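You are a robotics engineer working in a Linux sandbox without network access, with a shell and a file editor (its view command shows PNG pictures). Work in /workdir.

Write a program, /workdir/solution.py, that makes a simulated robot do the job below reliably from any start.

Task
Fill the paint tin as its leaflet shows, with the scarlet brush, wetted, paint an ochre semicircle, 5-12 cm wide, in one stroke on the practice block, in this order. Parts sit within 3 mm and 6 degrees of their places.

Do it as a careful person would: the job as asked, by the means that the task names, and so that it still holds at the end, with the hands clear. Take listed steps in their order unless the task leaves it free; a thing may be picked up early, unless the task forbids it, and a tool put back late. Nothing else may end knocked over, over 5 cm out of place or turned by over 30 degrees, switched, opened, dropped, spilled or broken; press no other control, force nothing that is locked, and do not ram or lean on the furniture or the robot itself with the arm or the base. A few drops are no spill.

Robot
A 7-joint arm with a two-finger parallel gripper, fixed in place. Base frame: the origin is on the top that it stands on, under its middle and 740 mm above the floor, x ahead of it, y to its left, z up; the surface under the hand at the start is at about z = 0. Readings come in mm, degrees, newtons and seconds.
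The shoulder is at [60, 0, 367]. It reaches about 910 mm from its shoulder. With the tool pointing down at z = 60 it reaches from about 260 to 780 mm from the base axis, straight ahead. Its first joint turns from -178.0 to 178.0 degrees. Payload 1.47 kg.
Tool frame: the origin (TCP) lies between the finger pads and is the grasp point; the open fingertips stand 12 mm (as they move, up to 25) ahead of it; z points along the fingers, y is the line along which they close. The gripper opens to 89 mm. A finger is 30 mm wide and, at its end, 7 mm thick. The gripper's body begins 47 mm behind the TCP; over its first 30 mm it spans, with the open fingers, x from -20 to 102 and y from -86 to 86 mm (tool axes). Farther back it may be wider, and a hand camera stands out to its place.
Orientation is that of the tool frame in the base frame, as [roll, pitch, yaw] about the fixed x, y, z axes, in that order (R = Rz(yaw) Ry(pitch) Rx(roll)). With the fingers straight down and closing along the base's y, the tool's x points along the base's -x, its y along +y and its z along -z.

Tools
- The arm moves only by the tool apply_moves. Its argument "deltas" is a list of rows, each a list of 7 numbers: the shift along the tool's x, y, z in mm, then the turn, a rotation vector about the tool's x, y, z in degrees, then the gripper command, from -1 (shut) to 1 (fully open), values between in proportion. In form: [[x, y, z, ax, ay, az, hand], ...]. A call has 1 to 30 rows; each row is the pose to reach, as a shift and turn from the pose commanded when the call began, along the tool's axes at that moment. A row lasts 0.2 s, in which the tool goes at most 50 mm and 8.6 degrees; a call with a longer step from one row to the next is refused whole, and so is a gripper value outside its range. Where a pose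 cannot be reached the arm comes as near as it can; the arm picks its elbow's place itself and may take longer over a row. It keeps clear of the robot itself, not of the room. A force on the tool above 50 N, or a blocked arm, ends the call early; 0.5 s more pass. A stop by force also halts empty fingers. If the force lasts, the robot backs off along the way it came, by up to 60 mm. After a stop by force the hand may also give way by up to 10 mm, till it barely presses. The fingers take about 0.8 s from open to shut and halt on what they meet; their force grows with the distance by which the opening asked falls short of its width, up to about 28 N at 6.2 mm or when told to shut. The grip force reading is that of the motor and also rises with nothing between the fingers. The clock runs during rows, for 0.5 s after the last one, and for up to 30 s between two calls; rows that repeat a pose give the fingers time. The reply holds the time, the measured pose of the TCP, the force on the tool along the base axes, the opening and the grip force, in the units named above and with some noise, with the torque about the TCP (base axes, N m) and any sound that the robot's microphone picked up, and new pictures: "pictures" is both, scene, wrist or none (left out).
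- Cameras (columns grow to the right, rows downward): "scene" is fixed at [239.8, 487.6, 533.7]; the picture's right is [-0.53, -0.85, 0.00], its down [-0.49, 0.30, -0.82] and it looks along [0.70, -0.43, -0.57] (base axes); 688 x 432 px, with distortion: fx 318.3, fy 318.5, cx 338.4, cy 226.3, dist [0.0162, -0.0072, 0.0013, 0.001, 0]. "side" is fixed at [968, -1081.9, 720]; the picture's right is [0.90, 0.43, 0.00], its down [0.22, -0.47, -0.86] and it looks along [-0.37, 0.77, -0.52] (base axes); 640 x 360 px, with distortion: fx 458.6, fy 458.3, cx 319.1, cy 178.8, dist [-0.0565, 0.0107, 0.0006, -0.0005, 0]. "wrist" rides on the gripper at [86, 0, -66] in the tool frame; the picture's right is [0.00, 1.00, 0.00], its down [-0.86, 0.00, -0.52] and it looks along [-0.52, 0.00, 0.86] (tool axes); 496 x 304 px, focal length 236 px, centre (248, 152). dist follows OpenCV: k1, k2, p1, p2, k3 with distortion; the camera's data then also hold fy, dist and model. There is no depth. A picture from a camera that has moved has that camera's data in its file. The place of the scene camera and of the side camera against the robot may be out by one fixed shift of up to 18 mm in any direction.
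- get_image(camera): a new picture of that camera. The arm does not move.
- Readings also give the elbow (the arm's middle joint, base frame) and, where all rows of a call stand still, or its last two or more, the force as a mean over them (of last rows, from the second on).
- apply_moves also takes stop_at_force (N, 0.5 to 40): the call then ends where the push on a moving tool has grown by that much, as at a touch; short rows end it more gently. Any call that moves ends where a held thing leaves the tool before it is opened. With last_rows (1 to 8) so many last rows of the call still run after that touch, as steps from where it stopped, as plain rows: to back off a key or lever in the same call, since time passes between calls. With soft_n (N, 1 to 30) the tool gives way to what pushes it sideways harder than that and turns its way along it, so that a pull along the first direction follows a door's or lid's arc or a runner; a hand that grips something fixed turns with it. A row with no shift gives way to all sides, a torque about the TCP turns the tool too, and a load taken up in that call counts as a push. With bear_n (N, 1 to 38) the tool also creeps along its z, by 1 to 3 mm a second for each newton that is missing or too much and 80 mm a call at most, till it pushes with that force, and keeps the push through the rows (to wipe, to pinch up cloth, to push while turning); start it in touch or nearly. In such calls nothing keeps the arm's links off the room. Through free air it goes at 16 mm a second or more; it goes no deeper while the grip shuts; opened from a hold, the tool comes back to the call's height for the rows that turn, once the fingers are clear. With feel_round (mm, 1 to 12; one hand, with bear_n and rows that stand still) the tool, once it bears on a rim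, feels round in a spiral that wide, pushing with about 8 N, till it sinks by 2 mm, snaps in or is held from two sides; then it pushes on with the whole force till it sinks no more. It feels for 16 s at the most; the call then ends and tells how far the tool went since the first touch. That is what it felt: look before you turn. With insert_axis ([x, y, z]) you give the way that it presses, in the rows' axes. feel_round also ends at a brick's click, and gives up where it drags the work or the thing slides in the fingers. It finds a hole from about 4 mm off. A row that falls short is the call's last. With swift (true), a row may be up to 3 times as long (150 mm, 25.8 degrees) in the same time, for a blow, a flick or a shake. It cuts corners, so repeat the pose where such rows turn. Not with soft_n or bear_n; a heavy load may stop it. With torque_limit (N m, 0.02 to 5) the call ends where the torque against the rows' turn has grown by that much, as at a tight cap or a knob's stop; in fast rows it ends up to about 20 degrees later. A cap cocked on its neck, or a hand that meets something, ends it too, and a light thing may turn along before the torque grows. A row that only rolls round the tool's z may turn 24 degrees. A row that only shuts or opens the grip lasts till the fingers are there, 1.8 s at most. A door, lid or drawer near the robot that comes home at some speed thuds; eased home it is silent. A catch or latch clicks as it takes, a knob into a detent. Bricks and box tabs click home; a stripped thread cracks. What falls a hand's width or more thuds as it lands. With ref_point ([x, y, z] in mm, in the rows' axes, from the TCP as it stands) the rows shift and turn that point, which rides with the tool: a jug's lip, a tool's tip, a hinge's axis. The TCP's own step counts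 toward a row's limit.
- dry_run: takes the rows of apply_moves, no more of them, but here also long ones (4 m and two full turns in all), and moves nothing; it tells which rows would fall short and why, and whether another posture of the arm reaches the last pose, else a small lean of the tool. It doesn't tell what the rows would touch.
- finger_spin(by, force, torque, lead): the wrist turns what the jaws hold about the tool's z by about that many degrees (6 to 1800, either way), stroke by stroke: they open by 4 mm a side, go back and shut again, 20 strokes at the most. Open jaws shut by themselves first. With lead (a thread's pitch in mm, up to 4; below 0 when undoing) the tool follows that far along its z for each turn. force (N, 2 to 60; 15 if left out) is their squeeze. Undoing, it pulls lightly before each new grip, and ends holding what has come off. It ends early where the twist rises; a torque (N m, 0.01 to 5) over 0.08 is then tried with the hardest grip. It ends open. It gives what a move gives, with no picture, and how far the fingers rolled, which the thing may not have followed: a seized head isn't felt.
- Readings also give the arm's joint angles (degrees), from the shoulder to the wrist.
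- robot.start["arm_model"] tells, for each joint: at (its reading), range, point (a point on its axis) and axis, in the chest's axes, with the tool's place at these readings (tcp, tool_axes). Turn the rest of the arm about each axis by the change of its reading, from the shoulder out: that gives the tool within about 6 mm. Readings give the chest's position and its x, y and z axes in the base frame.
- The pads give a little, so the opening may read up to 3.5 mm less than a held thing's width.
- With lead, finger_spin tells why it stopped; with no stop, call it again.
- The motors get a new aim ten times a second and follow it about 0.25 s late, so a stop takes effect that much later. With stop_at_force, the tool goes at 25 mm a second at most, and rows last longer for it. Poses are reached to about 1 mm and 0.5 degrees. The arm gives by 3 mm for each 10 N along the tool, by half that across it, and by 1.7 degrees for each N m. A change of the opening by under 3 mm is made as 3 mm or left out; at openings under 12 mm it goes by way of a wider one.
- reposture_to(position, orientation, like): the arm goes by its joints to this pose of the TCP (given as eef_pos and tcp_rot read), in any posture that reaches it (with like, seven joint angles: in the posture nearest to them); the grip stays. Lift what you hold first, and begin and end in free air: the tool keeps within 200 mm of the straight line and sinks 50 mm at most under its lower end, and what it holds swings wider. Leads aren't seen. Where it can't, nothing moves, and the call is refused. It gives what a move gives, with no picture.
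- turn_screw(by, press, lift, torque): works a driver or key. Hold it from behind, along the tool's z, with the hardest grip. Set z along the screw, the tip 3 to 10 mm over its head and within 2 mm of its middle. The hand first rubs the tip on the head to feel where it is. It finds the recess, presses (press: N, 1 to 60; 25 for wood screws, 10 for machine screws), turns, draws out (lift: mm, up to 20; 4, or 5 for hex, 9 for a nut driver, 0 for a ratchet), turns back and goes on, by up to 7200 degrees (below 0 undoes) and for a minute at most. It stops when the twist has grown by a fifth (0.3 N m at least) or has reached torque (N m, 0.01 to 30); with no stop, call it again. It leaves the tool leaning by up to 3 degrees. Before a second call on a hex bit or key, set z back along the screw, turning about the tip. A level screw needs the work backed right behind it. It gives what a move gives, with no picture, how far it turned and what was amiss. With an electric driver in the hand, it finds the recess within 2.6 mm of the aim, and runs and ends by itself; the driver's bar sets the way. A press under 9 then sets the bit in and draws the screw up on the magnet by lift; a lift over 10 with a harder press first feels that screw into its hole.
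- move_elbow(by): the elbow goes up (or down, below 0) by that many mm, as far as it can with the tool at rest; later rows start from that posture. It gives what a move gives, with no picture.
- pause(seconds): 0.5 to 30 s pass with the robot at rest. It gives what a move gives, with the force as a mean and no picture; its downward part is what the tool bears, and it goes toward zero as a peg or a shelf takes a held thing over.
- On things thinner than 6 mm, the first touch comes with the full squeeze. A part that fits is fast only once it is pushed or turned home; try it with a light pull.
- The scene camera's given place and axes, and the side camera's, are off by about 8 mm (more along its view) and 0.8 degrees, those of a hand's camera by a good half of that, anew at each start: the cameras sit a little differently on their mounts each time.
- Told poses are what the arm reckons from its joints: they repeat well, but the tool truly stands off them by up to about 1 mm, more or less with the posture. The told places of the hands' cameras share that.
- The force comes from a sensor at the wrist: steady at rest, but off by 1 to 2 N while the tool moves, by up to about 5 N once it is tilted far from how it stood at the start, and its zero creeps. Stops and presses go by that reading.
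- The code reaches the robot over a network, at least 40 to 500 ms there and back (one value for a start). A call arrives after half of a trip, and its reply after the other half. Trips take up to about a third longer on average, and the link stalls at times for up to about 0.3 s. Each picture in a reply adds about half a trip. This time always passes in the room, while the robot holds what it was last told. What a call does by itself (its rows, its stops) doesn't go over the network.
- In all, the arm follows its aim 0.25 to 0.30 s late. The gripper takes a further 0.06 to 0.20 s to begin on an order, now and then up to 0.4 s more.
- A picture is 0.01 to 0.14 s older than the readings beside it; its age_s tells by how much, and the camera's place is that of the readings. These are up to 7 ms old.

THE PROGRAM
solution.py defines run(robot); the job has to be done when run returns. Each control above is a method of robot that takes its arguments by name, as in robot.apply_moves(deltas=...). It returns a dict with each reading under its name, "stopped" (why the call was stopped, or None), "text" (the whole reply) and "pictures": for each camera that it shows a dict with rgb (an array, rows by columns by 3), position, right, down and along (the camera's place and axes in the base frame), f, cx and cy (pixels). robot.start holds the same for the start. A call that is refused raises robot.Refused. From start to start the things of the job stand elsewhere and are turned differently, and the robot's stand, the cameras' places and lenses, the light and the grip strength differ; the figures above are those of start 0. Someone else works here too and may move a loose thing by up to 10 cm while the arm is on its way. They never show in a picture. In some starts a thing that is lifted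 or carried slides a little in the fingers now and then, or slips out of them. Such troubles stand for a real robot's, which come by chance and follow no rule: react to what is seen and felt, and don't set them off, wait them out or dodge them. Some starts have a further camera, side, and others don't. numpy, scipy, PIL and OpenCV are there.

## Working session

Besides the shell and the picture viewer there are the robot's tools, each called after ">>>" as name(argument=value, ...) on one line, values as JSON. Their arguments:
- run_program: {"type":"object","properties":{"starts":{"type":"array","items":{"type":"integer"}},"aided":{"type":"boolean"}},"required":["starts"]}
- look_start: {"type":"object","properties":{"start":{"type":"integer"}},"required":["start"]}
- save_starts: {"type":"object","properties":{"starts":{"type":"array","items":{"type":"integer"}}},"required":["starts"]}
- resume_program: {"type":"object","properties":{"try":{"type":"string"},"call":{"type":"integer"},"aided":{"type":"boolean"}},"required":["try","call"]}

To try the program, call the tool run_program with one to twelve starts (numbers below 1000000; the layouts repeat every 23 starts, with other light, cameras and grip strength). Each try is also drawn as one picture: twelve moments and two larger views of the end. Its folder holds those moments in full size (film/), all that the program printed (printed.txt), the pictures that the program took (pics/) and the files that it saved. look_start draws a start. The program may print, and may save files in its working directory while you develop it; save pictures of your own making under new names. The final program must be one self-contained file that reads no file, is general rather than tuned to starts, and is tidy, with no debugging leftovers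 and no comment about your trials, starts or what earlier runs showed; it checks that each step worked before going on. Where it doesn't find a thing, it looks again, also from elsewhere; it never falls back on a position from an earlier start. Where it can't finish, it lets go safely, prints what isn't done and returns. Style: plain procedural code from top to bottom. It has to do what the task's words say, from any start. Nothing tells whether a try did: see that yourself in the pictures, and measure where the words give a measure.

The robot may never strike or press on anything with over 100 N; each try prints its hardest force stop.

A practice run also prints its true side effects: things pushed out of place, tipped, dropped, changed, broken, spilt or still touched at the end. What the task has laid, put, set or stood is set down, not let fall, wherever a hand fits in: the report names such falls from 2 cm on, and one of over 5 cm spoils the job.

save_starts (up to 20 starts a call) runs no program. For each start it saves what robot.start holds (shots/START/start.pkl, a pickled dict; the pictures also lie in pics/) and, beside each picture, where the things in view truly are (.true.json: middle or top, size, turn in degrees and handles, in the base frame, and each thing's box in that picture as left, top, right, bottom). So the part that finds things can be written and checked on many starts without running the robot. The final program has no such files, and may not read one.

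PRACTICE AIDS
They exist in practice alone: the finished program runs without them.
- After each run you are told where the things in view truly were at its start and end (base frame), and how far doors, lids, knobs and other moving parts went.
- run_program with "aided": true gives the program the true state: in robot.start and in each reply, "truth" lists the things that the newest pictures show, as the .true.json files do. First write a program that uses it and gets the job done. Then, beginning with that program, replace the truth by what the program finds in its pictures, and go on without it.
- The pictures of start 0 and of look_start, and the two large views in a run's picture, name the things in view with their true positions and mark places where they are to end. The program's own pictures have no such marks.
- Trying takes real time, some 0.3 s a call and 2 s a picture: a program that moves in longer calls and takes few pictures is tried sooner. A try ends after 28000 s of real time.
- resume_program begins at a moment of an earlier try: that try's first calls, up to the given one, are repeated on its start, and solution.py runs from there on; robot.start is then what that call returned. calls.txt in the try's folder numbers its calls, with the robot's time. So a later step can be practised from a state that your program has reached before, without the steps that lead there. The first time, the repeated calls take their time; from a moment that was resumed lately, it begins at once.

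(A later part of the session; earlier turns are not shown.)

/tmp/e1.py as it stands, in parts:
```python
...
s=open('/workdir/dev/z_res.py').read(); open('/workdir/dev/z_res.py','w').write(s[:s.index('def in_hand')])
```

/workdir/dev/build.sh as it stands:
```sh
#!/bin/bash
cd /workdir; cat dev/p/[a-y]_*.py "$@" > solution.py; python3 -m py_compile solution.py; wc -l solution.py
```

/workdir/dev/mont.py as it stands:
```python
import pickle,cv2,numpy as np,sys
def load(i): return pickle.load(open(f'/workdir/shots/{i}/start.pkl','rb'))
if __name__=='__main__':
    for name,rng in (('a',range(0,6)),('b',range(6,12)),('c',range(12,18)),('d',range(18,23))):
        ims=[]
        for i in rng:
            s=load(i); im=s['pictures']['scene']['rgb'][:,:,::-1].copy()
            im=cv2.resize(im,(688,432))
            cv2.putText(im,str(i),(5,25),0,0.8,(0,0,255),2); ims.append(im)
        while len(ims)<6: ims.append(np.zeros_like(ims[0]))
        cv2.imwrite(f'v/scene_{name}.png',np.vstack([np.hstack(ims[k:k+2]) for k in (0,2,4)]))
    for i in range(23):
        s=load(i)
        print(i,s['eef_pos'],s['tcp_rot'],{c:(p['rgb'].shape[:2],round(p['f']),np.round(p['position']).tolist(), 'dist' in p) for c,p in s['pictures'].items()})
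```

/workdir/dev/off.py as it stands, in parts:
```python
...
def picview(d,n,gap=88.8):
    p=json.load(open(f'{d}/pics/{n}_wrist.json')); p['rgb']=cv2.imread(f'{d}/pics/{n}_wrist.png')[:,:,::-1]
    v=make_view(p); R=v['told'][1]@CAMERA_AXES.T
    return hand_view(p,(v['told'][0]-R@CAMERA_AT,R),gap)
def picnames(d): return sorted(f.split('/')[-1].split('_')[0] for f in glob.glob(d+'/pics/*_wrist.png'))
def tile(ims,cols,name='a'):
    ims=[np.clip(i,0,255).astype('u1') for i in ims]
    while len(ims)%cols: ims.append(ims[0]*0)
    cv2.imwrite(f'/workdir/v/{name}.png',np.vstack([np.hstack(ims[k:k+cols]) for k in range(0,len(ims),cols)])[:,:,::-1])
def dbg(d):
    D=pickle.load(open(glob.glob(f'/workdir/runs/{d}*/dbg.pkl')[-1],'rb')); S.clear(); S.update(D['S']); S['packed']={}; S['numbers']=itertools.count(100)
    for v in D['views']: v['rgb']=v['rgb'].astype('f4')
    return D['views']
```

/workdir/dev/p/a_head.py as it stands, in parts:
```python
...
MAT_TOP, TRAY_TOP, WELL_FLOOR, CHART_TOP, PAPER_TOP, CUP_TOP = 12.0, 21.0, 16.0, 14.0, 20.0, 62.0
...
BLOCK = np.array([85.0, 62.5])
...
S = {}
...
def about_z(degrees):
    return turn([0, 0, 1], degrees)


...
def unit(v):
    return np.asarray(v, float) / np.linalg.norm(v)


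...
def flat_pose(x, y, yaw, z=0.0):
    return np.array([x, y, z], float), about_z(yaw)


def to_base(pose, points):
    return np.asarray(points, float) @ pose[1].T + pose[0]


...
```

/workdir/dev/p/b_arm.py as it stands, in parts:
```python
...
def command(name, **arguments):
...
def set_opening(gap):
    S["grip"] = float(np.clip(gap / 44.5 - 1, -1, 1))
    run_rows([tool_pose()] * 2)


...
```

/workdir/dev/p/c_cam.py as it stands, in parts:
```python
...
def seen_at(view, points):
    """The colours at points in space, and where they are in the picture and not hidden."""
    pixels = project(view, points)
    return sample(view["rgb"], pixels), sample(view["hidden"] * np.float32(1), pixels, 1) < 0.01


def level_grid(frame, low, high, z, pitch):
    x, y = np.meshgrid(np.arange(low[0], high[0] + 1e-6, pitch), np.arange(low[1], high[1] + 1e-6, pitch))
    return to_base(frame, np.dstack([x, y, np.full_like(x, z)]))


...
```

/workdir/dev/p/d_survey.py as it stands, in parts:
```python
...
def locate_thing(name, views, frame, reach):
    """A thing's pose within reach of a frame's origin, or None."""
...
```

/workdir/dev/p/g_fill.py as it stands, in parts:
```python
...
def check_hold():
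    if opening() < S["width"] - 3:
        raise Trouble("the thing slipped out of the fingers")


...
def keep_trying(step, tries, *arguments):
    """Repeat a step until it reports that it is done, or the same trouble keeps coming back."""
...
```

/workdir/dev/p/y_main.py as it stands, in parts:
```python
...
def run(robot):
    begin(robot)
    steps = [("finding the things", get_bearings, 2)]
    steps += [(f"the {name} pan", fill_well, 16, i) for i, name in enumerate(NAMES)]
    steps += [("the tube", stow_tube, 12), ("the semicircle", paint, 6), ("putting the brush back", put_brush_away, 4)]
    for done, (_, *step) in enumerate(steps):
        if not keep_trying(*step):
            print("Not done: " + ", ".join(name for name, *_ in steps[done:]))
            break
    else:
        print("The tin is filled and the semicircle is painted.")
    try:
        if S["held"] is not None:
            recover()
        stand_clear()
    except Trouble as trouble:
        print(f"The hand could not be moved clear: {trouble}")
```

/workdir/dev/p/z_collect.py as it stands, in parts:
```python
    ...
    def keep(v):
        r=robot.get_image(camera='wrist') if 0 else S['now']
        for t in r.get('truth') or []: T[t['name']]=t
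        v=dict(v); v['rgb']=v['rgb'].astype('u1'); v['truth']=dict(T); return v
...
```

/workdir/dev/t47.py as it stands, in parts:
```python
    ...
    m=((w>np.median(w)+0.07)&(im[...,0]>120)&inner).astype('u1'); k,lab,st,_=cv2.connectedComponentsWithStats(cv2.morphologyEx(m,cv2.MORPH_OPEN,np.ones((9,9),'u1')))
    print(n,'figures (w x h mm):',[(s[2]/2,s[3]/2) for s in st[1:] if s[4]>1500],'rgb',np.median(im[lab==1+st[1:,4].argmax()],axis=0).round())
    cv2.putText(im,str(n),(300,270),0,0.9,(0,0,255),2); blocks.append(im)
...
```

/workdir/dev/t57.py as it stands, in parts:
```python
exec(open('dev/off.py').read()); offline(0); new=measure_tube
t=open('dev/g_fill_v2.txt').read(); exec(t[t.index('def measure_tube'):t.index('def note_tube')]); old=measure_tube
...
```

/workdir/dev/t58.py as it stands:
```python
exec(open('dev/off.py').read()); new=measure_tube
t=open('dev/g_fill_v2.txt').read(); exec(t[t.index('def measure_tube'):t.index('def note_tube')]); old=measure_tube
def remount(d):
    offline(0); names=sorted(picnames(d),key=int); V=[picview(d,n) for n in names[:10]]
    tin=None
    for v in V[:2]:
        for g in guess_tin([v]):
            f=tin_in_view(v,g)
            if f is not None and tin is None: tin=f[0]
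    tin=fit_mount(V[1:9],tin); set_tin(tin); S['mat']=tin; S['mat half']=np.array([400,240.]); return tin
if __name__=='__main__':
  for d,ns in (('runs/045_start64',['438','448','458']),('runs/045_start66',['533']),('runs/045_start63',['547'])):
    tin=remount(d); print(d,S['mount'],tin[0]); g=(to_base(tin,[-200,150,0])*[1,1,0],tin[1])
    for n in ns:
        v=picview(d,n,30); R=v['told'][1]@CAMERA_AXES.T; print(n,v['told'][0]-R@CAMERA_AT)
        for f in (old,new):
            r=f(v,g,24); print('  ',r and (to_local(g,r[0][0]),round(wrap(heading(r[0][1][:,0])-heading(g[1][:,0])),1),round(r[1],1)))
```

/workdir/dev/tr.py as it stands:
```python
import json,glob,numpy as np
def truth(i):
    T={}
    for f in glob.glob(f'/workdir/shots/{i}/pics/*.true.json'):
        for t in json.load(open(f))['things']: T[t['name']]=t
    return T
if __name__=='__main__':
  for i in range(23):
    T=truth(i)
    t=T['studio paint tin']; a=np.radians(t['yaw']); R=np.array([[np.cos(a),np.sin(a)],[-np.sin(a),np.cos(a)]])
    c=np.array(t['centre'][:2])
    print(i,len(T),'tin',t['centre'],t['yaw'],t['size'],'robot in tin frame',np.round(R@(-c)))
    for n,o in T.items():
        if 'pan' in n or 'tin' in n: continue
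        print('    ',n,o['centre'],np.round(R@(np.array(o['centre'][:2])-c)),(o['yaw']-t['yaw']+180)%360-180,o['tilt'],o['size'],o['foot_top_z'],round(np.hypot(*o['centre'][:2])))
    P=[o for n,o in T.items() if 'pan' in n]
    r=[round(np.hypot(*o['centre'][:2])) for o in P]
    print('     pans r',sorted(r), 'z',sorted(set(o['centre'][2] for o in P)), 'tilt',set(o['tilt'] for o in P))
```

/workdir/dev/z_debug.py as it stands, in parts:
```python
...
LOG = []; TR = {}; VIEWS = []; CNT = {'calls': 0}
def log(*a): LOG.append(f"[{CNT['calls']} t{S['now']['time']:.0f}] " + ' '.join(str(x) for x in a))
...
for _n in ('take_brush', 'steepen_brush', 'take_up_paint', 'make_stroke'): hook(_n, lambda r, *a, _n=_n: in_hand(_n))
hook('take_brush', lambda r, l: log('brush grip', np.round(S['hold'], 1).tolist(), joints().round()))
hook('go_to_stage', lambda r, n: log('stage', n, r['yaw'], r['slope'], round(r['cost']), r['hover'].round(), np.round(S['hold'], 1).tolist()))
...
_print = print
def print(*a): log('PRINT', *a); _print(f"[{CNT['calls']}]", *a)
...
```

>>> resume_program(try="041_start38", call=439, aided=true)

```text
start 38: the program ran to its end; ended at 986 s after 69 calls; force stops 0; side effects: none; picture: runs/055_start38/film.png
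truly, at the start (base frame, mm): studio paint tin middle [241.0, 354.0, 17.0], turned -89.0 degrees; lemon yellow whole pan middle [259.0, 739.0, 18.0], turned 170.0 degrees; yellow ochre whole pan middle [254.0, 499.0, 18.0], turned 24.0 degrees; orange whole pan middle [339.0, 518.0, 18.0], turned 148.0 degrees; cadmium red whole pan middle [342.0, 737.0, 18.0], turned -51.0 degrees; rose whole pan middle [219.0, 699.0, 18.0], turned 163.0 degrees; violet whole pan middle [148.0, 592.0, 14.0], turned -96.0 degrees; cobalt blue whole pan middle [279.0, 654.0, 18.0], turned 89.0 degrees; turquoise whole pan middle [46.0, 587.0, 6.0], turned -63.0 degrees; sap green whole pan middle [145.0, 440.0, 13.0], turned -75.0 degrees; burnt umber whole pan middle [81.0, 255.0, 6.0], turned -100.0 degrees; lamp black whole pan middle [172.0, 495.0, 18.0], turned 90.0 degrees; chinese white whole pan middle [421.0, 559.0, 18.0], turned -174.0 degrees; travel brush tube middle [389.0, 556.0, 24.0], turned -89.0 degrees; scarlet brush middle [335.0, 80.0, 27.0], turned 91.0 degrees; practice block middle [234.0, 149.0, 16.0], turned -89.0 degrees
truly, at the end (base frame, mm): studio paint tin middle [242.0, 353.0, 17.0], turned -89.0 degrees; lemon yellow whole pan middle [277.0, 413.0, 22.0], turned 91.0 degrees; yellow ochre whole pan middle [278.0, 389.0, 22.0], turned 91.0 degrees; orange whole pan middle [278.0, 366.0, 22.0], turned 91.0 degrees; cadmium red whole pan middle [278.0, 341.0, 22.0], turned 91.0 degrees; rose whole pan middle [278.0, 317.0, 22.0], turned -89.0 degrees; violet whole pan middle [279.0, 293.0, 22.0], turned 91.0 degrees; cobalt blue whole pan middle [231.0, 412.0, 22.0], turned 90.0 degrees; turquoise whole pan middle [232.0, 388.0, 22.0], turned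 -90.0 degrees; sap green whole pan middle [232.0, 365.0, 22.0], turned 91.0 degrees; burnt umber whole pan middle [232.0, 341.0, 22.0], turned 91.0 degrees; lamp black whole pan middle [233.0, 317.0, 22.0], turned -89.0 degrees; chinese white whole pan middle [233.0, 293.0, 22.0], turned 90.0 degrees; travel brush tube middle [195.0, 353.0, 21.0], turned -89.0 degrees; scarlet brush middle [335.0, 80.0, 27.0], turned 91.0 degrees; practice block middle [234.0, 149.0, 16.0], turned -89.0 degrees
drop 5.0 -46.5 0.0 8.9 [390.8 555.   74.6]
[69] True
```

>>> resume_program(try="041_start38", call=439, aided=true)

```text
start 38: the program ran to its end; ended at 1010 s after 75 calls; force stops 0; side effects: none; picture: runs/056_start38/film.png
truly, at the start (base frame, mm): studio paint tin middle [241.0, 354.0, 17.0], turned -89.0 degrees; lemon yellow whole pan middle [259.0, 739.0, 18.0], turned 170.0 degrees; yellow ochre whole pan middle [254.0, 499.0, 18.0], turned 24.0 degrees; orange whole pan middle [339.0, 518.0, 18.0], turned 148.0 degrees; cadmium red whole pan middle [342.0, 737.0, 18.0], turned -51.0 degrees; rose whole pan middle [219.0, 699.0, 18.0], turned 163.0 degrees; violet whole pan middle [148.0, 592.0, 14.0], turned -96.0 degrees; cobalt blue whole pan middle [279.0, 654.0, 18.0], turned 89.0 degrees; turquoise whole pan middle [46.0, 587.0, 6.0], turned -63.0 degrees; sap green whole pan middle [145.0, 440.0, 13.0], turned -75.0 degrees; burnt umber whole pan middle [81.0, 255.0, 6.0], turned -100.0 degrees; lamp black whole pan middle [172.0, 495.0, 18.0], turned 90.0 degrees; chinese white whole pan middle [421.0, 559.0, 18.0], turned -174.0 degrees; travel brush tube middle [389.0, 556.0, 24.0], turned -89.0 degrees; scarlet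 brush middle [335.0, 80.0, 27.0], turned 91.0 degrees; practice block middle [234.0, 149.0, 16.0], turned -89.0 degrees
truly, at the end (base frame, mm): studio paint tin middle [242.0, 353.0, 17.0], turned -89.0 degrees; lemon yellow whole pan middle [277.0, 413.0, 22.0], turned 91.0 degrees; yellow ochre whole pan middle [278.0, 389.0, 22.0], turned 91.0 degrees; orange whole pan middle [278.0, 366.0, 22.0], turned 91.0 degrees; cadmium red whole pan middle [278.0, 341.0, 22.0], turned 91.0 degrees; rose whole pan middle [278.0, 317.0, 22.0], turned -89.0 degrees; violet whole pan middle [279.0, 293.0, 22.0], turned 91.0 degrees; cobalt blue whole pan middle [231.0, 412.0, 22.0], turned 90.0 degrees; turquoise whole pan middle [232.0, 388.0, 22.0], turned -90.0 degrees; sap green whole pan middle [232.0, 365.0, 22.0], turned 91.0 degrees; burnt umber whole pan middle [232.0, 341.0, 22.0], turned 91.0 degrees; lamp black whole pan middle [233.0, 317.0, 22.0], turned -89.0 degrees; chinese white whole pan middle [233.0, 293.0, 22.0], turned 90.0 degrees; travel brush tube middle [196.0, 353.0, 20.0], turned -90.0 degrees; scarlet brush middle [335.0, 80.0, 27.0], turned 91.0 degrees; practice block middle [234.0, 149.0, 16.0], turned -89.0 degrees
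drop -5.0 -46.5 0.0 8.9 [390.8 555.   74.6]
[75] True
```

>>> resume_program(try="041_start38", call=439, aided=true)

```text
start 38: the program ran to its end; ended at 894 s after 24 calls; force stops 0; side effects: none; picture: runs/057_start38/film.png
truly, at the start (base frame, mm): studio paint tin middle [241.0, 354.0, 17.0], turned -89.0 degrees; lemon yellow whole pan middle [259.0, 739.0, 18.0], turned 170.0 degrees; yellow ochre whole pan middle [254.0, 499.0, 18.0], turned 24.0 degrees; orange whole pan middle [339.0, 518.0, 18.0], turned 148.0 degrees; cadmium red whole pan middle [342.0, 737.0, 18.0], turned -51.0 degrees; rose whole pan middle [219.0, 699.0, 18.0], turned 163.0 degrees; violet whole pan middle [148.0, 592.0, 14.0], turned -96.0 degrees; cobalt blue whole pan middle [279.0, 654.0, 18.0], turned 89.0 degrees; turquoise whole pan middle [46.0, 587.0, 6.0], turned -63.0 degrees; sap green whole pan middle [145.0, 440.0, 13.0], turned -75.0 degrees; burnt umber whole pan middle [81.0, 255.0, 6.0], turned -100.0 degrees; lamp black whole pan middle [172.0, 495.0, 18.0], turned 90.0 degrees; chinese white whole pan middle [421.0, 559.0, 18.0], turned -174.0 degrees; travel brush tube middle [389.0, 556.0, 24.0], turned -89.0 degrees; scarlet brush middle [335.0, 80.0, 27.0], turned 91.0 degrees; practice block middle [234.0, 149.0, 16.0], turned -89.0 degrees
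truly, at the end (base frame, mm): studio paint tin middle [242.0, 353.0, 17.0], turned -89.0 degrees; lemon yellow whole pan middle [277.0, 413.0, 22.0], turned 91.0 degrees; yellow ochre whole pan middle [278.0, 389.0, 22.0], turned 91.0 degrees; orange whole pan middle [278.0, 366.0, 22.0], turned 91.0 degrees; cadmium red whole pan middle [278.0, 341.0, 22.0], turned 91.0 degrees; rose whole pan middle [278.0, 317.0, 22.0], turned -89.0 degrees; violet whole pan middle [279.0, 293.0, 22.0], turned 91.0 degrees; cobalt blue whole pan middle [231.0, 412.0, 22.0], turned 90.0 degrees; turquoise whole pan middle [232.0, 388.0, 22.0], turned -90.0 degrees; sap green whole pan middle [232.0, 365.0, 22.0], turned 91.0 degrees; burnt umber whole pan middle [232.0, 341.0, 22.0], turned 91.0 degrees; lamp black whole pan middle [233.0, 317.0, 22.0], turned -89.0 degrees; chinese white whole pan middle [233.0, 293.0, 22.0], turned 90.0 degrees; travel brush tube middle [195.0, 353.0, 21.0], turned -89.0 degrees; scarlet brush middle [335.0, 80.0, 27.0], turned 91.0 degrees; practice block middle [234.0, 149.0, 16.0], turned -89.0 degrees
drop -200.0 150.0 0.0 8.9 [390.8 555.   74.6]
[24] True
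```

```bash
cd /workdir; for n in 055 056 057; do echo == $n; grep -v posture runs/${n}_start38/log.txt | cut -c1-160 | sed 's/array//;s/np.float64//' ; done
```

```text
== 055
[8 t871] tube v0 None None
[10 t873] tube v1 None None
[49 t954] tube v13 (([  5.4, -46.7,   0. ]), -89.5, (23.0)) | travel brush t d[-0.5  0.6 23. ] tilt 9 yaw -90.0
[52 t958] tube v14 (([ -0.9, -46. ,   0. ]), -89.4, (16.6)) | travel brush t d[-1.2 -5.8 23. ] tilt 9 yaw -90.0
[54 t962] tube v15 (([  5.4, -46.3,   0. ]), -89.4, (22.8)) | travel brush t d[-0.9  0.5 23. ] tilt 9 yaw -90.0
[57 t966] tube v16 (([ -0.6, -46.1,   0. ]), -89.5, (16.6)) | travel brush t d[-1.1 -5.5 23. ] tilt 9 yaw -90.0
[59 t969]   down err(tool) [ 0.1  0.1 -0.3] rot [ 0.4 -0.1 -0. ] 
[61 t972] took 8.9 27.7
[63 t974] tin True [242.3 353.    0. ] -89.35 v17
[65 t981]   down err(tool) [-0.8  0.4 -3.1] rot [-0.3 -0.4 -0. ] stopped
[65 t981] touch -0.9 [-0.5, -1.9, -0.6] 8.9
[69 t986] tin True [242.3 353.1   0. ] -89.34 v18
[69 t986] tube v18 (([ -0.6, -46.4,  -0. ]), -89.4, (21.1)) | travel brush t d[-0.9 -0.1 21. ] tilt 10 yaw -89.0
[69 t986] PRINT True
== 056
[8 t872] tube v0 None None
[10 t875] tube v1 None None
[55 t971] tube v15 (([ -4.9, -46.5,   0. ]), -89.3, (22.6)) | travel brush t d[-0.6  0.2 23. ] tilt 9 yaw -89.0
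[58 t978] tube v16 (([  0.6, -46.1,   0. ]), -89.4, (16.6)) | travel brush t d[-1.1  5.7 23. ] tilt 9 yaw -89.0
[60 t983] tube v17 (([ -5.5, -46. ,   0. ]), -89.1, (22.5)) | travel brush t d[-1.1 -0.4 23. ] tilt 9 yaw -89.0
[63 t989] tube v18 (([  0.4, -46.4,   0. ]), -89.4, (16.4)) | travel brush t d[-0.8  5.6 23. ] tilt 9 yaw -89.0
[65 t993]   down err(tool) [-0.5  0.3 -0.3] rot [ 0.  -0.1  0. ] 
[67 t996] took 8.9 27.5
[69 t998] tin True [242.5 352.6  -0.2] -89.19 v19
[71 t1004]   down err(tool) [ 0.7  0.5 -2.9] rot [ 0.2 -0.5  0.4] stopped
[71 t1004] touch -1.1 [-0.1, -1.6, -0.2] 8.9
[75 t1010] tin True [242.6 352.5  -0.1] -89.29 v20
[75 t1010] tube v20 (([ -1.1, -45.8,   0.1]), -89.8, (21.1)) | travel brush t d[-0.7 -0.1 20. ] tilt 9 yaw -90.0
[75 t1010] PRINT True
== 057
[8 t867] tube v0 (([-199.9,  149.7,    0. ]), -89.3, (24.3)) | travel brush t d[-0.4 -0.2 24. ] tilt 9 yaw -89.0
[11 t871] tube v1 (([-199.9,  150.1,    0. ]), -89.3, (25.0)) | travel brush t d[-0.7 -0.3 24. ] tilt 9 yaw -89.0
[13 t875]   down err(tool) [-0.4  0.7  0.2] rot [-0.1 -0.1  0. ] 
[15 t878] took 8.9 28.0
[18 t883] tin True [242.5 352.8  -0.1] -89.35 v2
[20 t889]   down err(tool) [-0.9 -0.3 -2.7] rot [-0.2  0.  -0. ] stopped
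[20 t889] touch -1.3 [-0.3, -1.1, 0.2] 8.9
[24 t894] tin True [242.4 352.8  -0.1] -89.33 v3
[24 t894] tube v3 (([ -0.6, -46.4,   0.1]), -89.4, (20.9)) | travel brush t d[-1.   0.1 21. ] tilt 2 yaw -89.0
[24 t894] PRINT True
```

```bash
cd /workdir; dev/build.sh; cat > dev/review.py <<'E'
import os
src=open('dev/t58.py').read(); exec(src[:src.index("if __name__")])
blocks,tins=[],[]
dirs=sorted((d for r in sys.argv[1:] for d in glob.glob(f'runs/{r}*' if '_' in r else f'runs/{r}_start*')),key=lambda d:int(d.split('start')[1]))
for d in dirs:
    n=d.split('start')[1]; names=sorted(picnames(d),key=int)
    if 'Not done' in open(d+'/printed.txt').read(): print(n,'not done'); continue
    tin=remount(d); S['figures']={}
    guess=(to_base(tin,[205,-10,0])*[1,1,0],tin[1])
    for nm in names[::-1][1:8]:
        v=picview(d,nm); blk=locate_thing('block',[v],guess,60)
        if blk is not None and seen_at(v,level_grid(blk,-BLOCK,BLOCK,PAPER_TOP,4))[1].mean()>0.9: break
    blk=(blk[0],blk[1]@about_z(180*(blk[1][:,0]@tin[1][:,0]<0)))
    im=seen_at(v,level_grid(blk,-BLOCK-8,BLOCK+8,PAPER_TOP,0.5))[0][::-1].copy()
    w=(im[...,0]-im[...,2])/(im.sum(axis=2)+30); inner=np.zeros(w.shape,bool); inner[18:-18,18:-18]=True
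    m=((w>np.median(w)+0.07)&(im[...,0]>100)&inner).astype('u1'); k,lab,st,_=cv2.connectedComponentsWithStats(cv2.morphologyEx(m,cv2.MORPH_OPEN,np.ones((9,9),'u1')))
    print(n,'figures (w x h mm):',[(float(s[2]/2),float(s[3]/2)) for s in st[1:] if s[4]>1000],'rgb',np.median(im[lab==1+st[1:,4].argmax()],axis=0).round())
    cv2.putText(im,n,(5,22),0,0.8,(0,0,255),2); blocks.append(im)
    g=level_grid(tin,(-92,-72),(92,72),25,0.6); best=(-1,None)
    for nm in names[::-1][2:12]:
        v=picview(d,nm,10); c,vis=seen_at(v,g)
        q=vis.mean()+unit(v['pose'][0]-tin[0])[2]-np.linalg.norm(v['pose'][0]-tin[0])/1500
        if q>best[0]: best=(q,c)
    c=best[1][::-1].copy(); cv2.putText(c,n,(5,20),0,0.7,(255,0,0),2); tins.append(c)
tile(blocks,4,'a'); tile(tins,5,'b')
E
python3 dev/review.py 045
```

```text
2233 solution.py
56 figures (w x h mm): [(77.0, 47.0)] rgb [174. 127.  47.]
57 figures (w x h mm): [(75.0, 47.5)] rgb [254. 212. 114.]
58 figures (w x h mm): [(76.5, 50.0)] rgb [168. 113.  31.]
59 figures (w x h mm): [(78.5, 48.5)] rgb [193. 133.  35.]
60 figures (w x h mm): [(75.0, 47.0)] rgb [236. 192.  99.]
61 figures (w x h mm): [(76.5, 48.0)] rgb [209. 159.  60.]
62 figures (w x h mm): [(77.0, 48.0)] rgb [181. 129.  40.]
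63 not done
64 figures (w x h mm): [(75.5, 45.5)] rgb [206. 170.  94.]
65 figures (w x h mm): [(76.0, 48.0)] rgb [240. 183.  79.]
66 not done
67 figures (w x h mm): [(74.0, 47.5)] rgb [222. 182. 108.]
```

View /workdir/v/a.png

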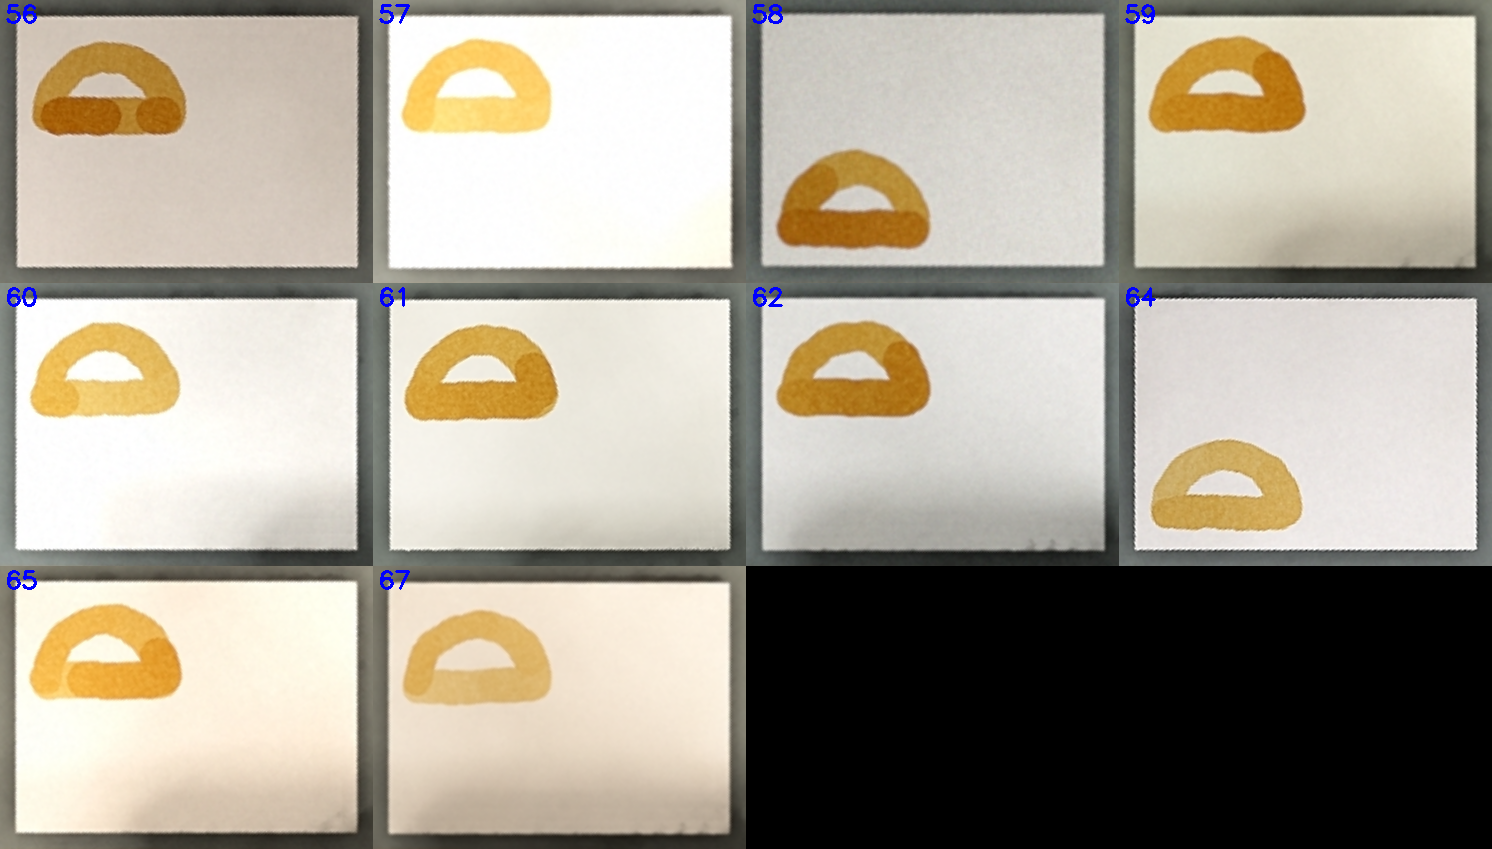

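```bash
cd /workdir; cat > dev/z_r4.py <<'E'

def run(robot):
    global go_to_stage
    D = pickle.load(open('/workdir/runs/041_start38/dbg.pkl', 'rb')); S.clear(); S.update(D['S'])
    S.update({'robot': robot, 'now': robot.start, 'packed': {}, 'numbers': itertools.count(100), 'grip': -0.1, 'held': None, 'way out': None, 'load': None, 'survey': [], 'figures': {}})
    del D
    todo = open('/workdir/dev/drop.txt').read().split('\n'); stage = [todo[0]]
    open('/workdir/dev/drop.txt', 'w').write('\n'.join(todo[1:] + todo[:1]))
    real = go_to_stage
    def go_to_stage(name):
        plan = real(name)
        if name in stage:
            stage.clear(); _print('drop at', name); set_opening(25); set_opening(0); check_hold()
        return plan
    try:
        command('pause', seconds=0.5)
        print(keep_trying(paint, 6) and keep_trying(put_brush_away, 4))
    except Exception: _print(traceback.format_exc()[-900:])
    open('log.txt', 'w').write('\n'.join(LOG) + '\n')
    pickle.dump({'views': VIEWS, 'S': {k: v for k, v in S.items() if k not in ('robot', 'now', 'survey', 'numbers', 'packed')}}, open('dbg.pkl', 'wb'))
E
printf "steepen\nrub\nstroke" > dev/drop.txt; dev/build.sh dev/z_debug.py dev/z_r4.py
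```

```text
2331 solution.py
```

>>> resume_program(try="041_start38", call=448, aided=true)

```text
start 38: the program ran to its end; ended at 1188 s after 158 calls; force stops 0; side effects: none; picture: runs/058_start38/film.png
truly, at the start (base frame, mm): studio paint tin middle [241.0, 354.0, 17.0], turned -89.0 degrees; lemon yellow whole pan middle [259.0, 739.0, 18.0], turned 170.0 degrees; yellow ochre whole pan middle [254.0, 499.0, 18.0], turned 24.0 degrees; orange whole pan middle [339.0, 518.0, 18.0], turned 148.0 degrees; cadmium red whole pan middle [342.0, 737.0, 18.0], turned -51.0 degrees; rose whole pan middle [219.0, 699.0, 18.0], turned 163.0 degrees; violet whole pan middle [148.0, 592.0, 14.0], turned -96.0 degrees; cobalt blue whole pan middle [279.0, 654.0, 18.0], turned 89.0 degrees; turquoise whole pan middle [46.0, 587.0, 6.0], turned -63.0 degrees; sap green whole pan middle [145.0, 440.0, 13.0], turned -75.0 degrees; burnt umber whole pan middle [81.0, 255.0, 6.0], turned -100.0 degrees; lamp black whole pan middle [172.0, 495.0, 18.0], turned 90.0 degrees; chinese white whole pan middle [421.0, 559.0, 18.0], turned -174.0 degrees; travel brush tube middle [389.0, 556.0, 24.0], turned -89.0 degrees; scarlet brush middle [335.0, 80.0, 27.0], turned 91.0 degrees; practice block middle [234.0, 149.0, 16.0], turned -89.0 degrees
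truly, at the end (base frame, mm): studio paint tin middle [242.0, 353.0, 17.0], turned -89.0 degrees; lemon yellow whole pan middle [277.0, 413.0, 22.0], turned 91.0 degrees; yellow ochre whole pan middle [277.0, 389.0, 22.0], turned 91.0 degrees; orange whole pan middle [278.0, 366.0, 22.0], turned 91.0 degrees; cadmium red whole pan middle [278.0, 341.0, 22.0], turned 91.0 degrees; rose whole pan middle [278.0, 317.0, 22.0], turned -89.0 degrees; violet whole pan middle [279.0, 293.0, 22.0], turned 91.0 degrees; cobalt blue whole pan middle [231.0, 412.0, 22.0], turned 90.0 degrees; turquoise whole pan middle [232.0, 388.0, 22.0], turned -90.0 degrees; sap green whole pan middle [232.0, 365.0, 22.0], turned 91.0 degrees; burnt umber whole pan middle [232.0, 341.0, 22.0], turned 91.0 degrees; lamp black whole pan middle [233.0, 317.0, 22.0], turned -89.0 degrees; chinese white whole pan middle [233.0, 293.0, 22.0], turned 90.0 degrees; travel brush tube middle [196.0, 352.0, 21.0], turned -89.0 degrees; scarlet brush middle [335.0, 78.0, 27.0], turned 89.0 degrees; practice block middle [234.0, 149.0, 16.0], turned -89.0 degrees
drop at steepen
[24] Trying again: the thing slipped out of the fingers
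[152] True
```

>>> resume_program(try="041_start38", call=448, aided=true)

```text
start 38: the program ran to its end; ended at 1857 s after 507 calls; force stops 0; side effects: none; picture: runs/059_start38/film.png
truly, at the start (base frame, mm): studio paint tin middle [241.0, 354.0, 17.0], turned -89.0 degrees; lemon yellow whole pan middle [259.0, 739.0, 18.0], turned 170.0 degrees; yellow ochre whole pan middle [254.0, 499.0, 18.0], turned 24.0 degrees; orange whole pan middle [339.0, 518.0, 18.0], turned 148.0 degrees; cadmium red whole pan middle [342.0, 737.0, 18.0], turned -51.0 degrees; rose whole pan middle [219.0, 699.0, 18.0], turned 163.0 degrees; violet whole pan middle [148.0, 592.0, 14.0], turned -96.0 degrees; cobalt blue whole pan middle [279.0, 654.0, 18.0], turned 89.0 degrees; turquoise whole pan middle [46.0, 587.0, 6.0], turned -63.0 degrees; sap green whole pan middle [145.0, 440.0, 13.0], turned -75.0 degrees; burnt umber whole pan middle [81.0, 255.0, 6.0], turned -100.0 degrees; lamp black whole pan middle [172.0, 495.0, 18.0], turned 90.0 degrees; chinese white whole pan middle [421.0, 559.0, 18.0], turned -174.0 degrees; travel brush tube middle [389.0, 556.0, 24.0], turned -89.0 degrees; scarlet brush middle [335.0, 80.0, 27.0], turned 91.0 degrees; practice block middle [234.0, 149.0, 16.0], turned -89.0 degrees
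truly, at the end (base frame, mm): studio paint tin middle [242.0, 353.0, 17.0], turned -89.0 degrees; lemon yellow whole pan middle [277.0, 413.0, 22.0], turned 91.0 degrees; yellow ochre whole pan middle [278.0, 389.0, 22.0], turned 91.0 degrees; orange whole pan middle [278.0, 366.0, 22.0], turned 91.0 degrees; cadmium red whole pan middle [278.0, 341.0, 22.0], turned 91.0 degrees; rose whole pan middle [278.0, 317.0, 22.0], turned -89.0 degrees; violet whole pan middle [279.0, 293.0, 22.0], turned 91.0 degrees; cobalt blue whole pan middle [231.0, 412.0, 22.0], turned 90.0 degrees; turquoise whole pan middle [232.0, 388.0, 22.0], turned -90.0 degrees; sap green whole pan middle [232.0, 365.0, 22.0], turned 91.0 degrees; burnt umber whole pan middle [232.0, 341.0, 22.0], turned 91.0 degrees; lamp black whole pan middle [233.0, 317.0, 22.0], turned -89.0 degrees; chinese white whole pan middle [233.0, 293.0, 22.0], turned 90.0 degrees; travel brush tube middle [196.0, 352.0, 21.0], turned -89.0 degrees; scarlet brush middle [366.0, 418.0, 27.0], turned 112.0 degrees; practice block middle [234.0, 149.0, 16.0], turned -89.0 degrees
drop at rub
[37] Trying again: the thing slipped out of the fingers
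[124] Trying again: the brush was not found
[224] Trying again: the brush was not found
[316] Trying again: the brush was not found
[404] Trying again: the brush was not found
[503] Trying again: the brush was not found
[505] False
```

>>> resume_program(try="041_start38", call=448, aided=true)

```text
start 38: the program ran to its end; ended at 1905 s after 523 calls; force stops 0; side effects: none; picture: runs/060_start38/film.png
truly, at the start (base frame, mm): studio paint tin middle [241.0, 354.0, 17.0], turned -89.0 degrees; lemon yellow whole pan middle [259.0, 739.0, 18.0], turned 170.0 degrees; yellow ochre whole pan middle [254.0, 499.0, 18.0], turned 24.0 degrees; orange whole pan middle [339.0, 518.0, 18.0], turned 148.0 degrees; cadmium red whole pan middle [342.0, 737.0, 18.0], turned -51.0 degrees; rose whole pan middle [219.0, 699.0, 18.0], turned 163.0 degrees; violet whole pan middle [148.0, 592.0, 14.0], turned -96.0 degrees; cobalt blue whole pan middle [279.0, 654.0, 18.0], turned 89.0 degrees; turquoise whole pan middle [46.0, 587.0, 6.0], turned -63.0 degrees; sap green whole pan middle [145.0, 440.0, 13.0], turned -75.0 degrees; burnt umber whole pan middle [81.0, 255.0, 6.0], turned -100.0 degrees; lamp black whole pan middle [172.0, 495.0, 18.0], turned 90.0 degrees; chinese white whole pan middle [421.0, 559.0, 18.0], turned -174.0 degrees; travel brush tube middle [389.0, 556.0, 24.0], turned -89.0 degrees; scarlet brush middle [335.0, 80.0, 27.0], turned 91.0 degrees; practice block middle [234.0, 149.0, 16.0], turned -89.0 degrees
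truly, at the end (base frame, mm): studio paint tin middle [242.0, 353.0, 17.0], turned -89.0 degrees; lemon yellow whole pan middle [277.0, 413.0, 22.0], turned 91.0 degrees; yellow ochre whole pan middle [277.0, 389.0, 22.0], turned 91.0 degrees; orange whole pan middle [278.0, 366.0, 22.0], turned 91.0 degrees; cadmium red whole pan middle [278.0, 341.0, 22.0], turned 91.0 degrees; rose whole pan middle [278.0, 317.0, 22.0], turned -89.0 degrees; violet whole pan middle [279.0, 293.0, 22.0], turned 91.0 degrees; cobalt blue whole pan middle [231.0, 412.0, 22.0], turned 90.0 degrees; turquoise whole pan middle [232.0, 388.0, 22.0], turned -90.0 degrees; sap green whole pan middle [232.0, 365.0, 22.0], turned 91.0 degrees; burnt umber whole pan middle [232.0, 341.0, 22.0], turned 91.0 degrees; lamp black whole pan middle [233.0, 317.0, 22.0], turned -89.0 degrees; chinese white whole pan middle [233.0, 293.0, 22.0], turned 90.0 degrees; travel brush tube middle [196.0, 352.0, 20.0], turned -89.0 degrees; scarlet brush middle [263.0, 127.0, 25.0], turned 123.0 degrees; practice block middle [234.0, 149.0, 16.0], turned -89.0 degrees
drop at stroke
[48] Trying again: the thing slipped out of the fingers
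[145] Trying again: the brush was not found
[231] Trying again: the brush was not found
[323] Trying again: the brush was not found
[424] Trying again: the brush was not found
[518] Trying again: the brush was not found
[520] False
```

```bash
cd /workdir; python3 - <<'E'
exec(open('dev/off.py').read())
ims=[]; keep={}
for d in ('058_start38','059_start38','060_start38'):
    V=dbg(d); k=0
    print(d,len(V),[l[:110] for l in open(f'runs/{d}/log.txt') if 'found' in l or 'refine' in l or 'brush grip' in l][:12])
    n0=[i for i,v in enumerate(V) if v['call']>{'058':24,'059':37,'060':48}[d[:3]]][0]
    keep[d]=([{**v,'rgb':v['rgb'].astype('u1')} for v in V[n0:n0+32]],dict(S,numbers=None))
    for i,v in enumerate(V[n0:n0+18]):
        t=[t for kk,t in v['truth'].items() if kk.startswith('scarlet')][0]; c=np.array(t['centre']); p=flat_pose(c[0],c[1],t['yaw'])
        if seen_at(v,level_grid(p,(-95,-5),(95,5),c[2],4))[1].mean()>0.9 and k<3:
            k+=1; im=v['rgb'].copy(); cv2.putText(im,f"{d[:3]} {i} z{c[2]} t{t['tilt']}",(5,25),0,0.8,(255,0,0),2); ims.append(im)
pickle.dump(keep,open('dev/brushes.pkl','wb'))
tile(ims,3)
E
```

```text
058_start38 31 ['[6 t878] found block [205.3 -10.4   0. ] -89.3 v0 | practice block d[-0.4  0.9 16. ] tilt 0 yaw -89.0\n', '[9 t884] found cup [149.3 139.6   0. ] -89.3 v1 | scarlet brush d[ -48.7 -125.9   27. ] tilt 91 yaw 91.0\n', '[11 t887] found brush [273.8  89.6   0. ] -89.3 v2 | scarlet brush d[-0.2 -0.8 27. ] tilt 91 yaw 91.0\n', '[15 t905] refine brush 0.73 [2.5 0.5 0. ]\n', '[19 t912] brush grip [180.0, 0.0, 15.0, 13.2, 83.0] [ 13.   8.   3. 165.  -2.   7. -73.]\n', '[31 t934] found block [203.8  -9.9   0. ] -89.3 v4 | practice block d[-0.8 -0.6 16. ] tilt 0 yaw -89.0\n', '[34 t939] found cup [149.3 139.6   0. ] -89.3 v5 | violet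 whole p d[-104.7   87.1   22. ] tilt 0 yaw 91.0\n', '[83 t1032] found brush [   7.2 -226.     0. ] 19.7 v20 | scarlet brush d[-6.3 -2.4  5. ] tilt 91 yaw -78.0\n', '[86 t1038] refine brush 0.71 [-5.  -0.5  0. ]\n', '[90 t1046] brush grip [180.0, 0.0, 15.0, 21.7, 83.0] [ 94.  14.   3. 154.  -4.  12. -99.]\n', '[99 t1063] found block [203.8  -9.4   0. ] -89.3 v22 | practice block d[-1.3 -0.6 16. ] tilt 0 yaw -89.0\n', '[102 t1067] found cup [149.3 140.6   0. ] -89.3 v23 | scarlet brush d[ -49.7 -119.9   27. ] tilt 91 yaw 91.0\n']
059_start38 150 ['[6 t878] found block [204.3 -10.4   0. ] -89.3 v0 | practice block d[-0.3 -0.1 16. ] tilt 0 yaw -89.0\n', '[9 t883] found cup [149.3 139.6   0. ] -89.3 v1 | scarlet brush d[ -48.7 -125.9   27. ] tilt 91 yaw 91.0\n', '[11 t885] found brush [273.8  89.6   0. ] -89.3 v2 | scarlet brush d[-0.2 -0.8 27. ] tilt 91 yaw 91.0\n', '[15 t903] refine brush 0.7 [1.  0.5 0. ]\n', '[19 t910] brush grip [180.0, 0.0, 15.0, 13.2, 83.0] [ 18.   8.  -1. 165.  -2.   7. -72.]\n', '[43 t959] found block [204.2  -9.7  -0. ] -89.3 v5 | practice block d[-0.8 -0.1 16. ] tilt 0 yaw -89.0\n', '[46 t964] found cup [149.2 139.8  -0. ] -89.3 v6 | violet whole p d[-104.7   87.1   22. ] tilt 0 yaw 91.0\n', '[124 t1114] find_again TROUBLE the brush was not found\n', '[124 t1114] PRINT Trying again: the brush was not found\n', '[129 t1126] found block [204.2  -9.2  -0. ] -89.3 v32 | practice block d[-1.3 -0.1 16. ] tilt 0 yaw -89.0\n', '[132 t1130] found cup [149.2 140.8  -0. ] -89.3 v33 | violet whole p d[-105.7   87.1   22. ] tilt 0 yaw 91.0\n', '[224 t1310] find_again TROUBLE the brush was not found\n']
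060_start38 153 ['[6 t878] found block [204.3 -10.4   0. ] -89.3 v0 | practice block d[-0.3 -0.1 16. ] tilt 0 yaw -89.0\n', '[9 t883] found cup [149.3 139.6   0. ] -89.3 v1 | scarlet brush d[ -48.7 -125.9   27. ] tilt 91 yaw 91.0\n', '[11 t886] found brush [273.8  89.6   0. ] -89.3 v2 | scarlet brush d[-0.2 -0.8 27. ] tilt 91 yaw 91.0\n', '[15 t905] refine brush 0.7 [2.5 0.5 0. ]\n', '[19 t912] brush grip [180.0, 0.0, 15.0, 13.2, 83.0] [ 16.   8.   0. 165.  -1.   7. -73.]\n', '[45 t977] found block [204.1  -9.8   0. ] -89.3 v6 | practice block d[-0.8 -0.1 16. ] tilt 0 yaw -89.0\n', '[53 t990] found block [204.1  -9.3   0. ] -89.3 v7 | practice block d[-1.3 -0.1 16. ] tilt 0 yaw -89.0\n', '[56 t994] found cup [149.  139.7   0. ] -89.3 v8 | violet whole p d[-104.7   87.1   22. ] tilt 0 yaw 91.0\n', '[145 t1166] find_again TROUBLE the brush was not found\n', '[145 t1166] PRINT Trying again: the brush was not found\n', '[151 t1179] found block [204.1  -9.3   0. ] -89.3 v36 | practice block d[-1.3 -0.1 16. ] tilt 0 yaw -89.0\n', '[154 t1185] found cup [149.  139.7   0. ] -89.3 v37 | violet whole p d[-104.7   87.1   22. ] tilt 0 yaw 91.0\n']
```

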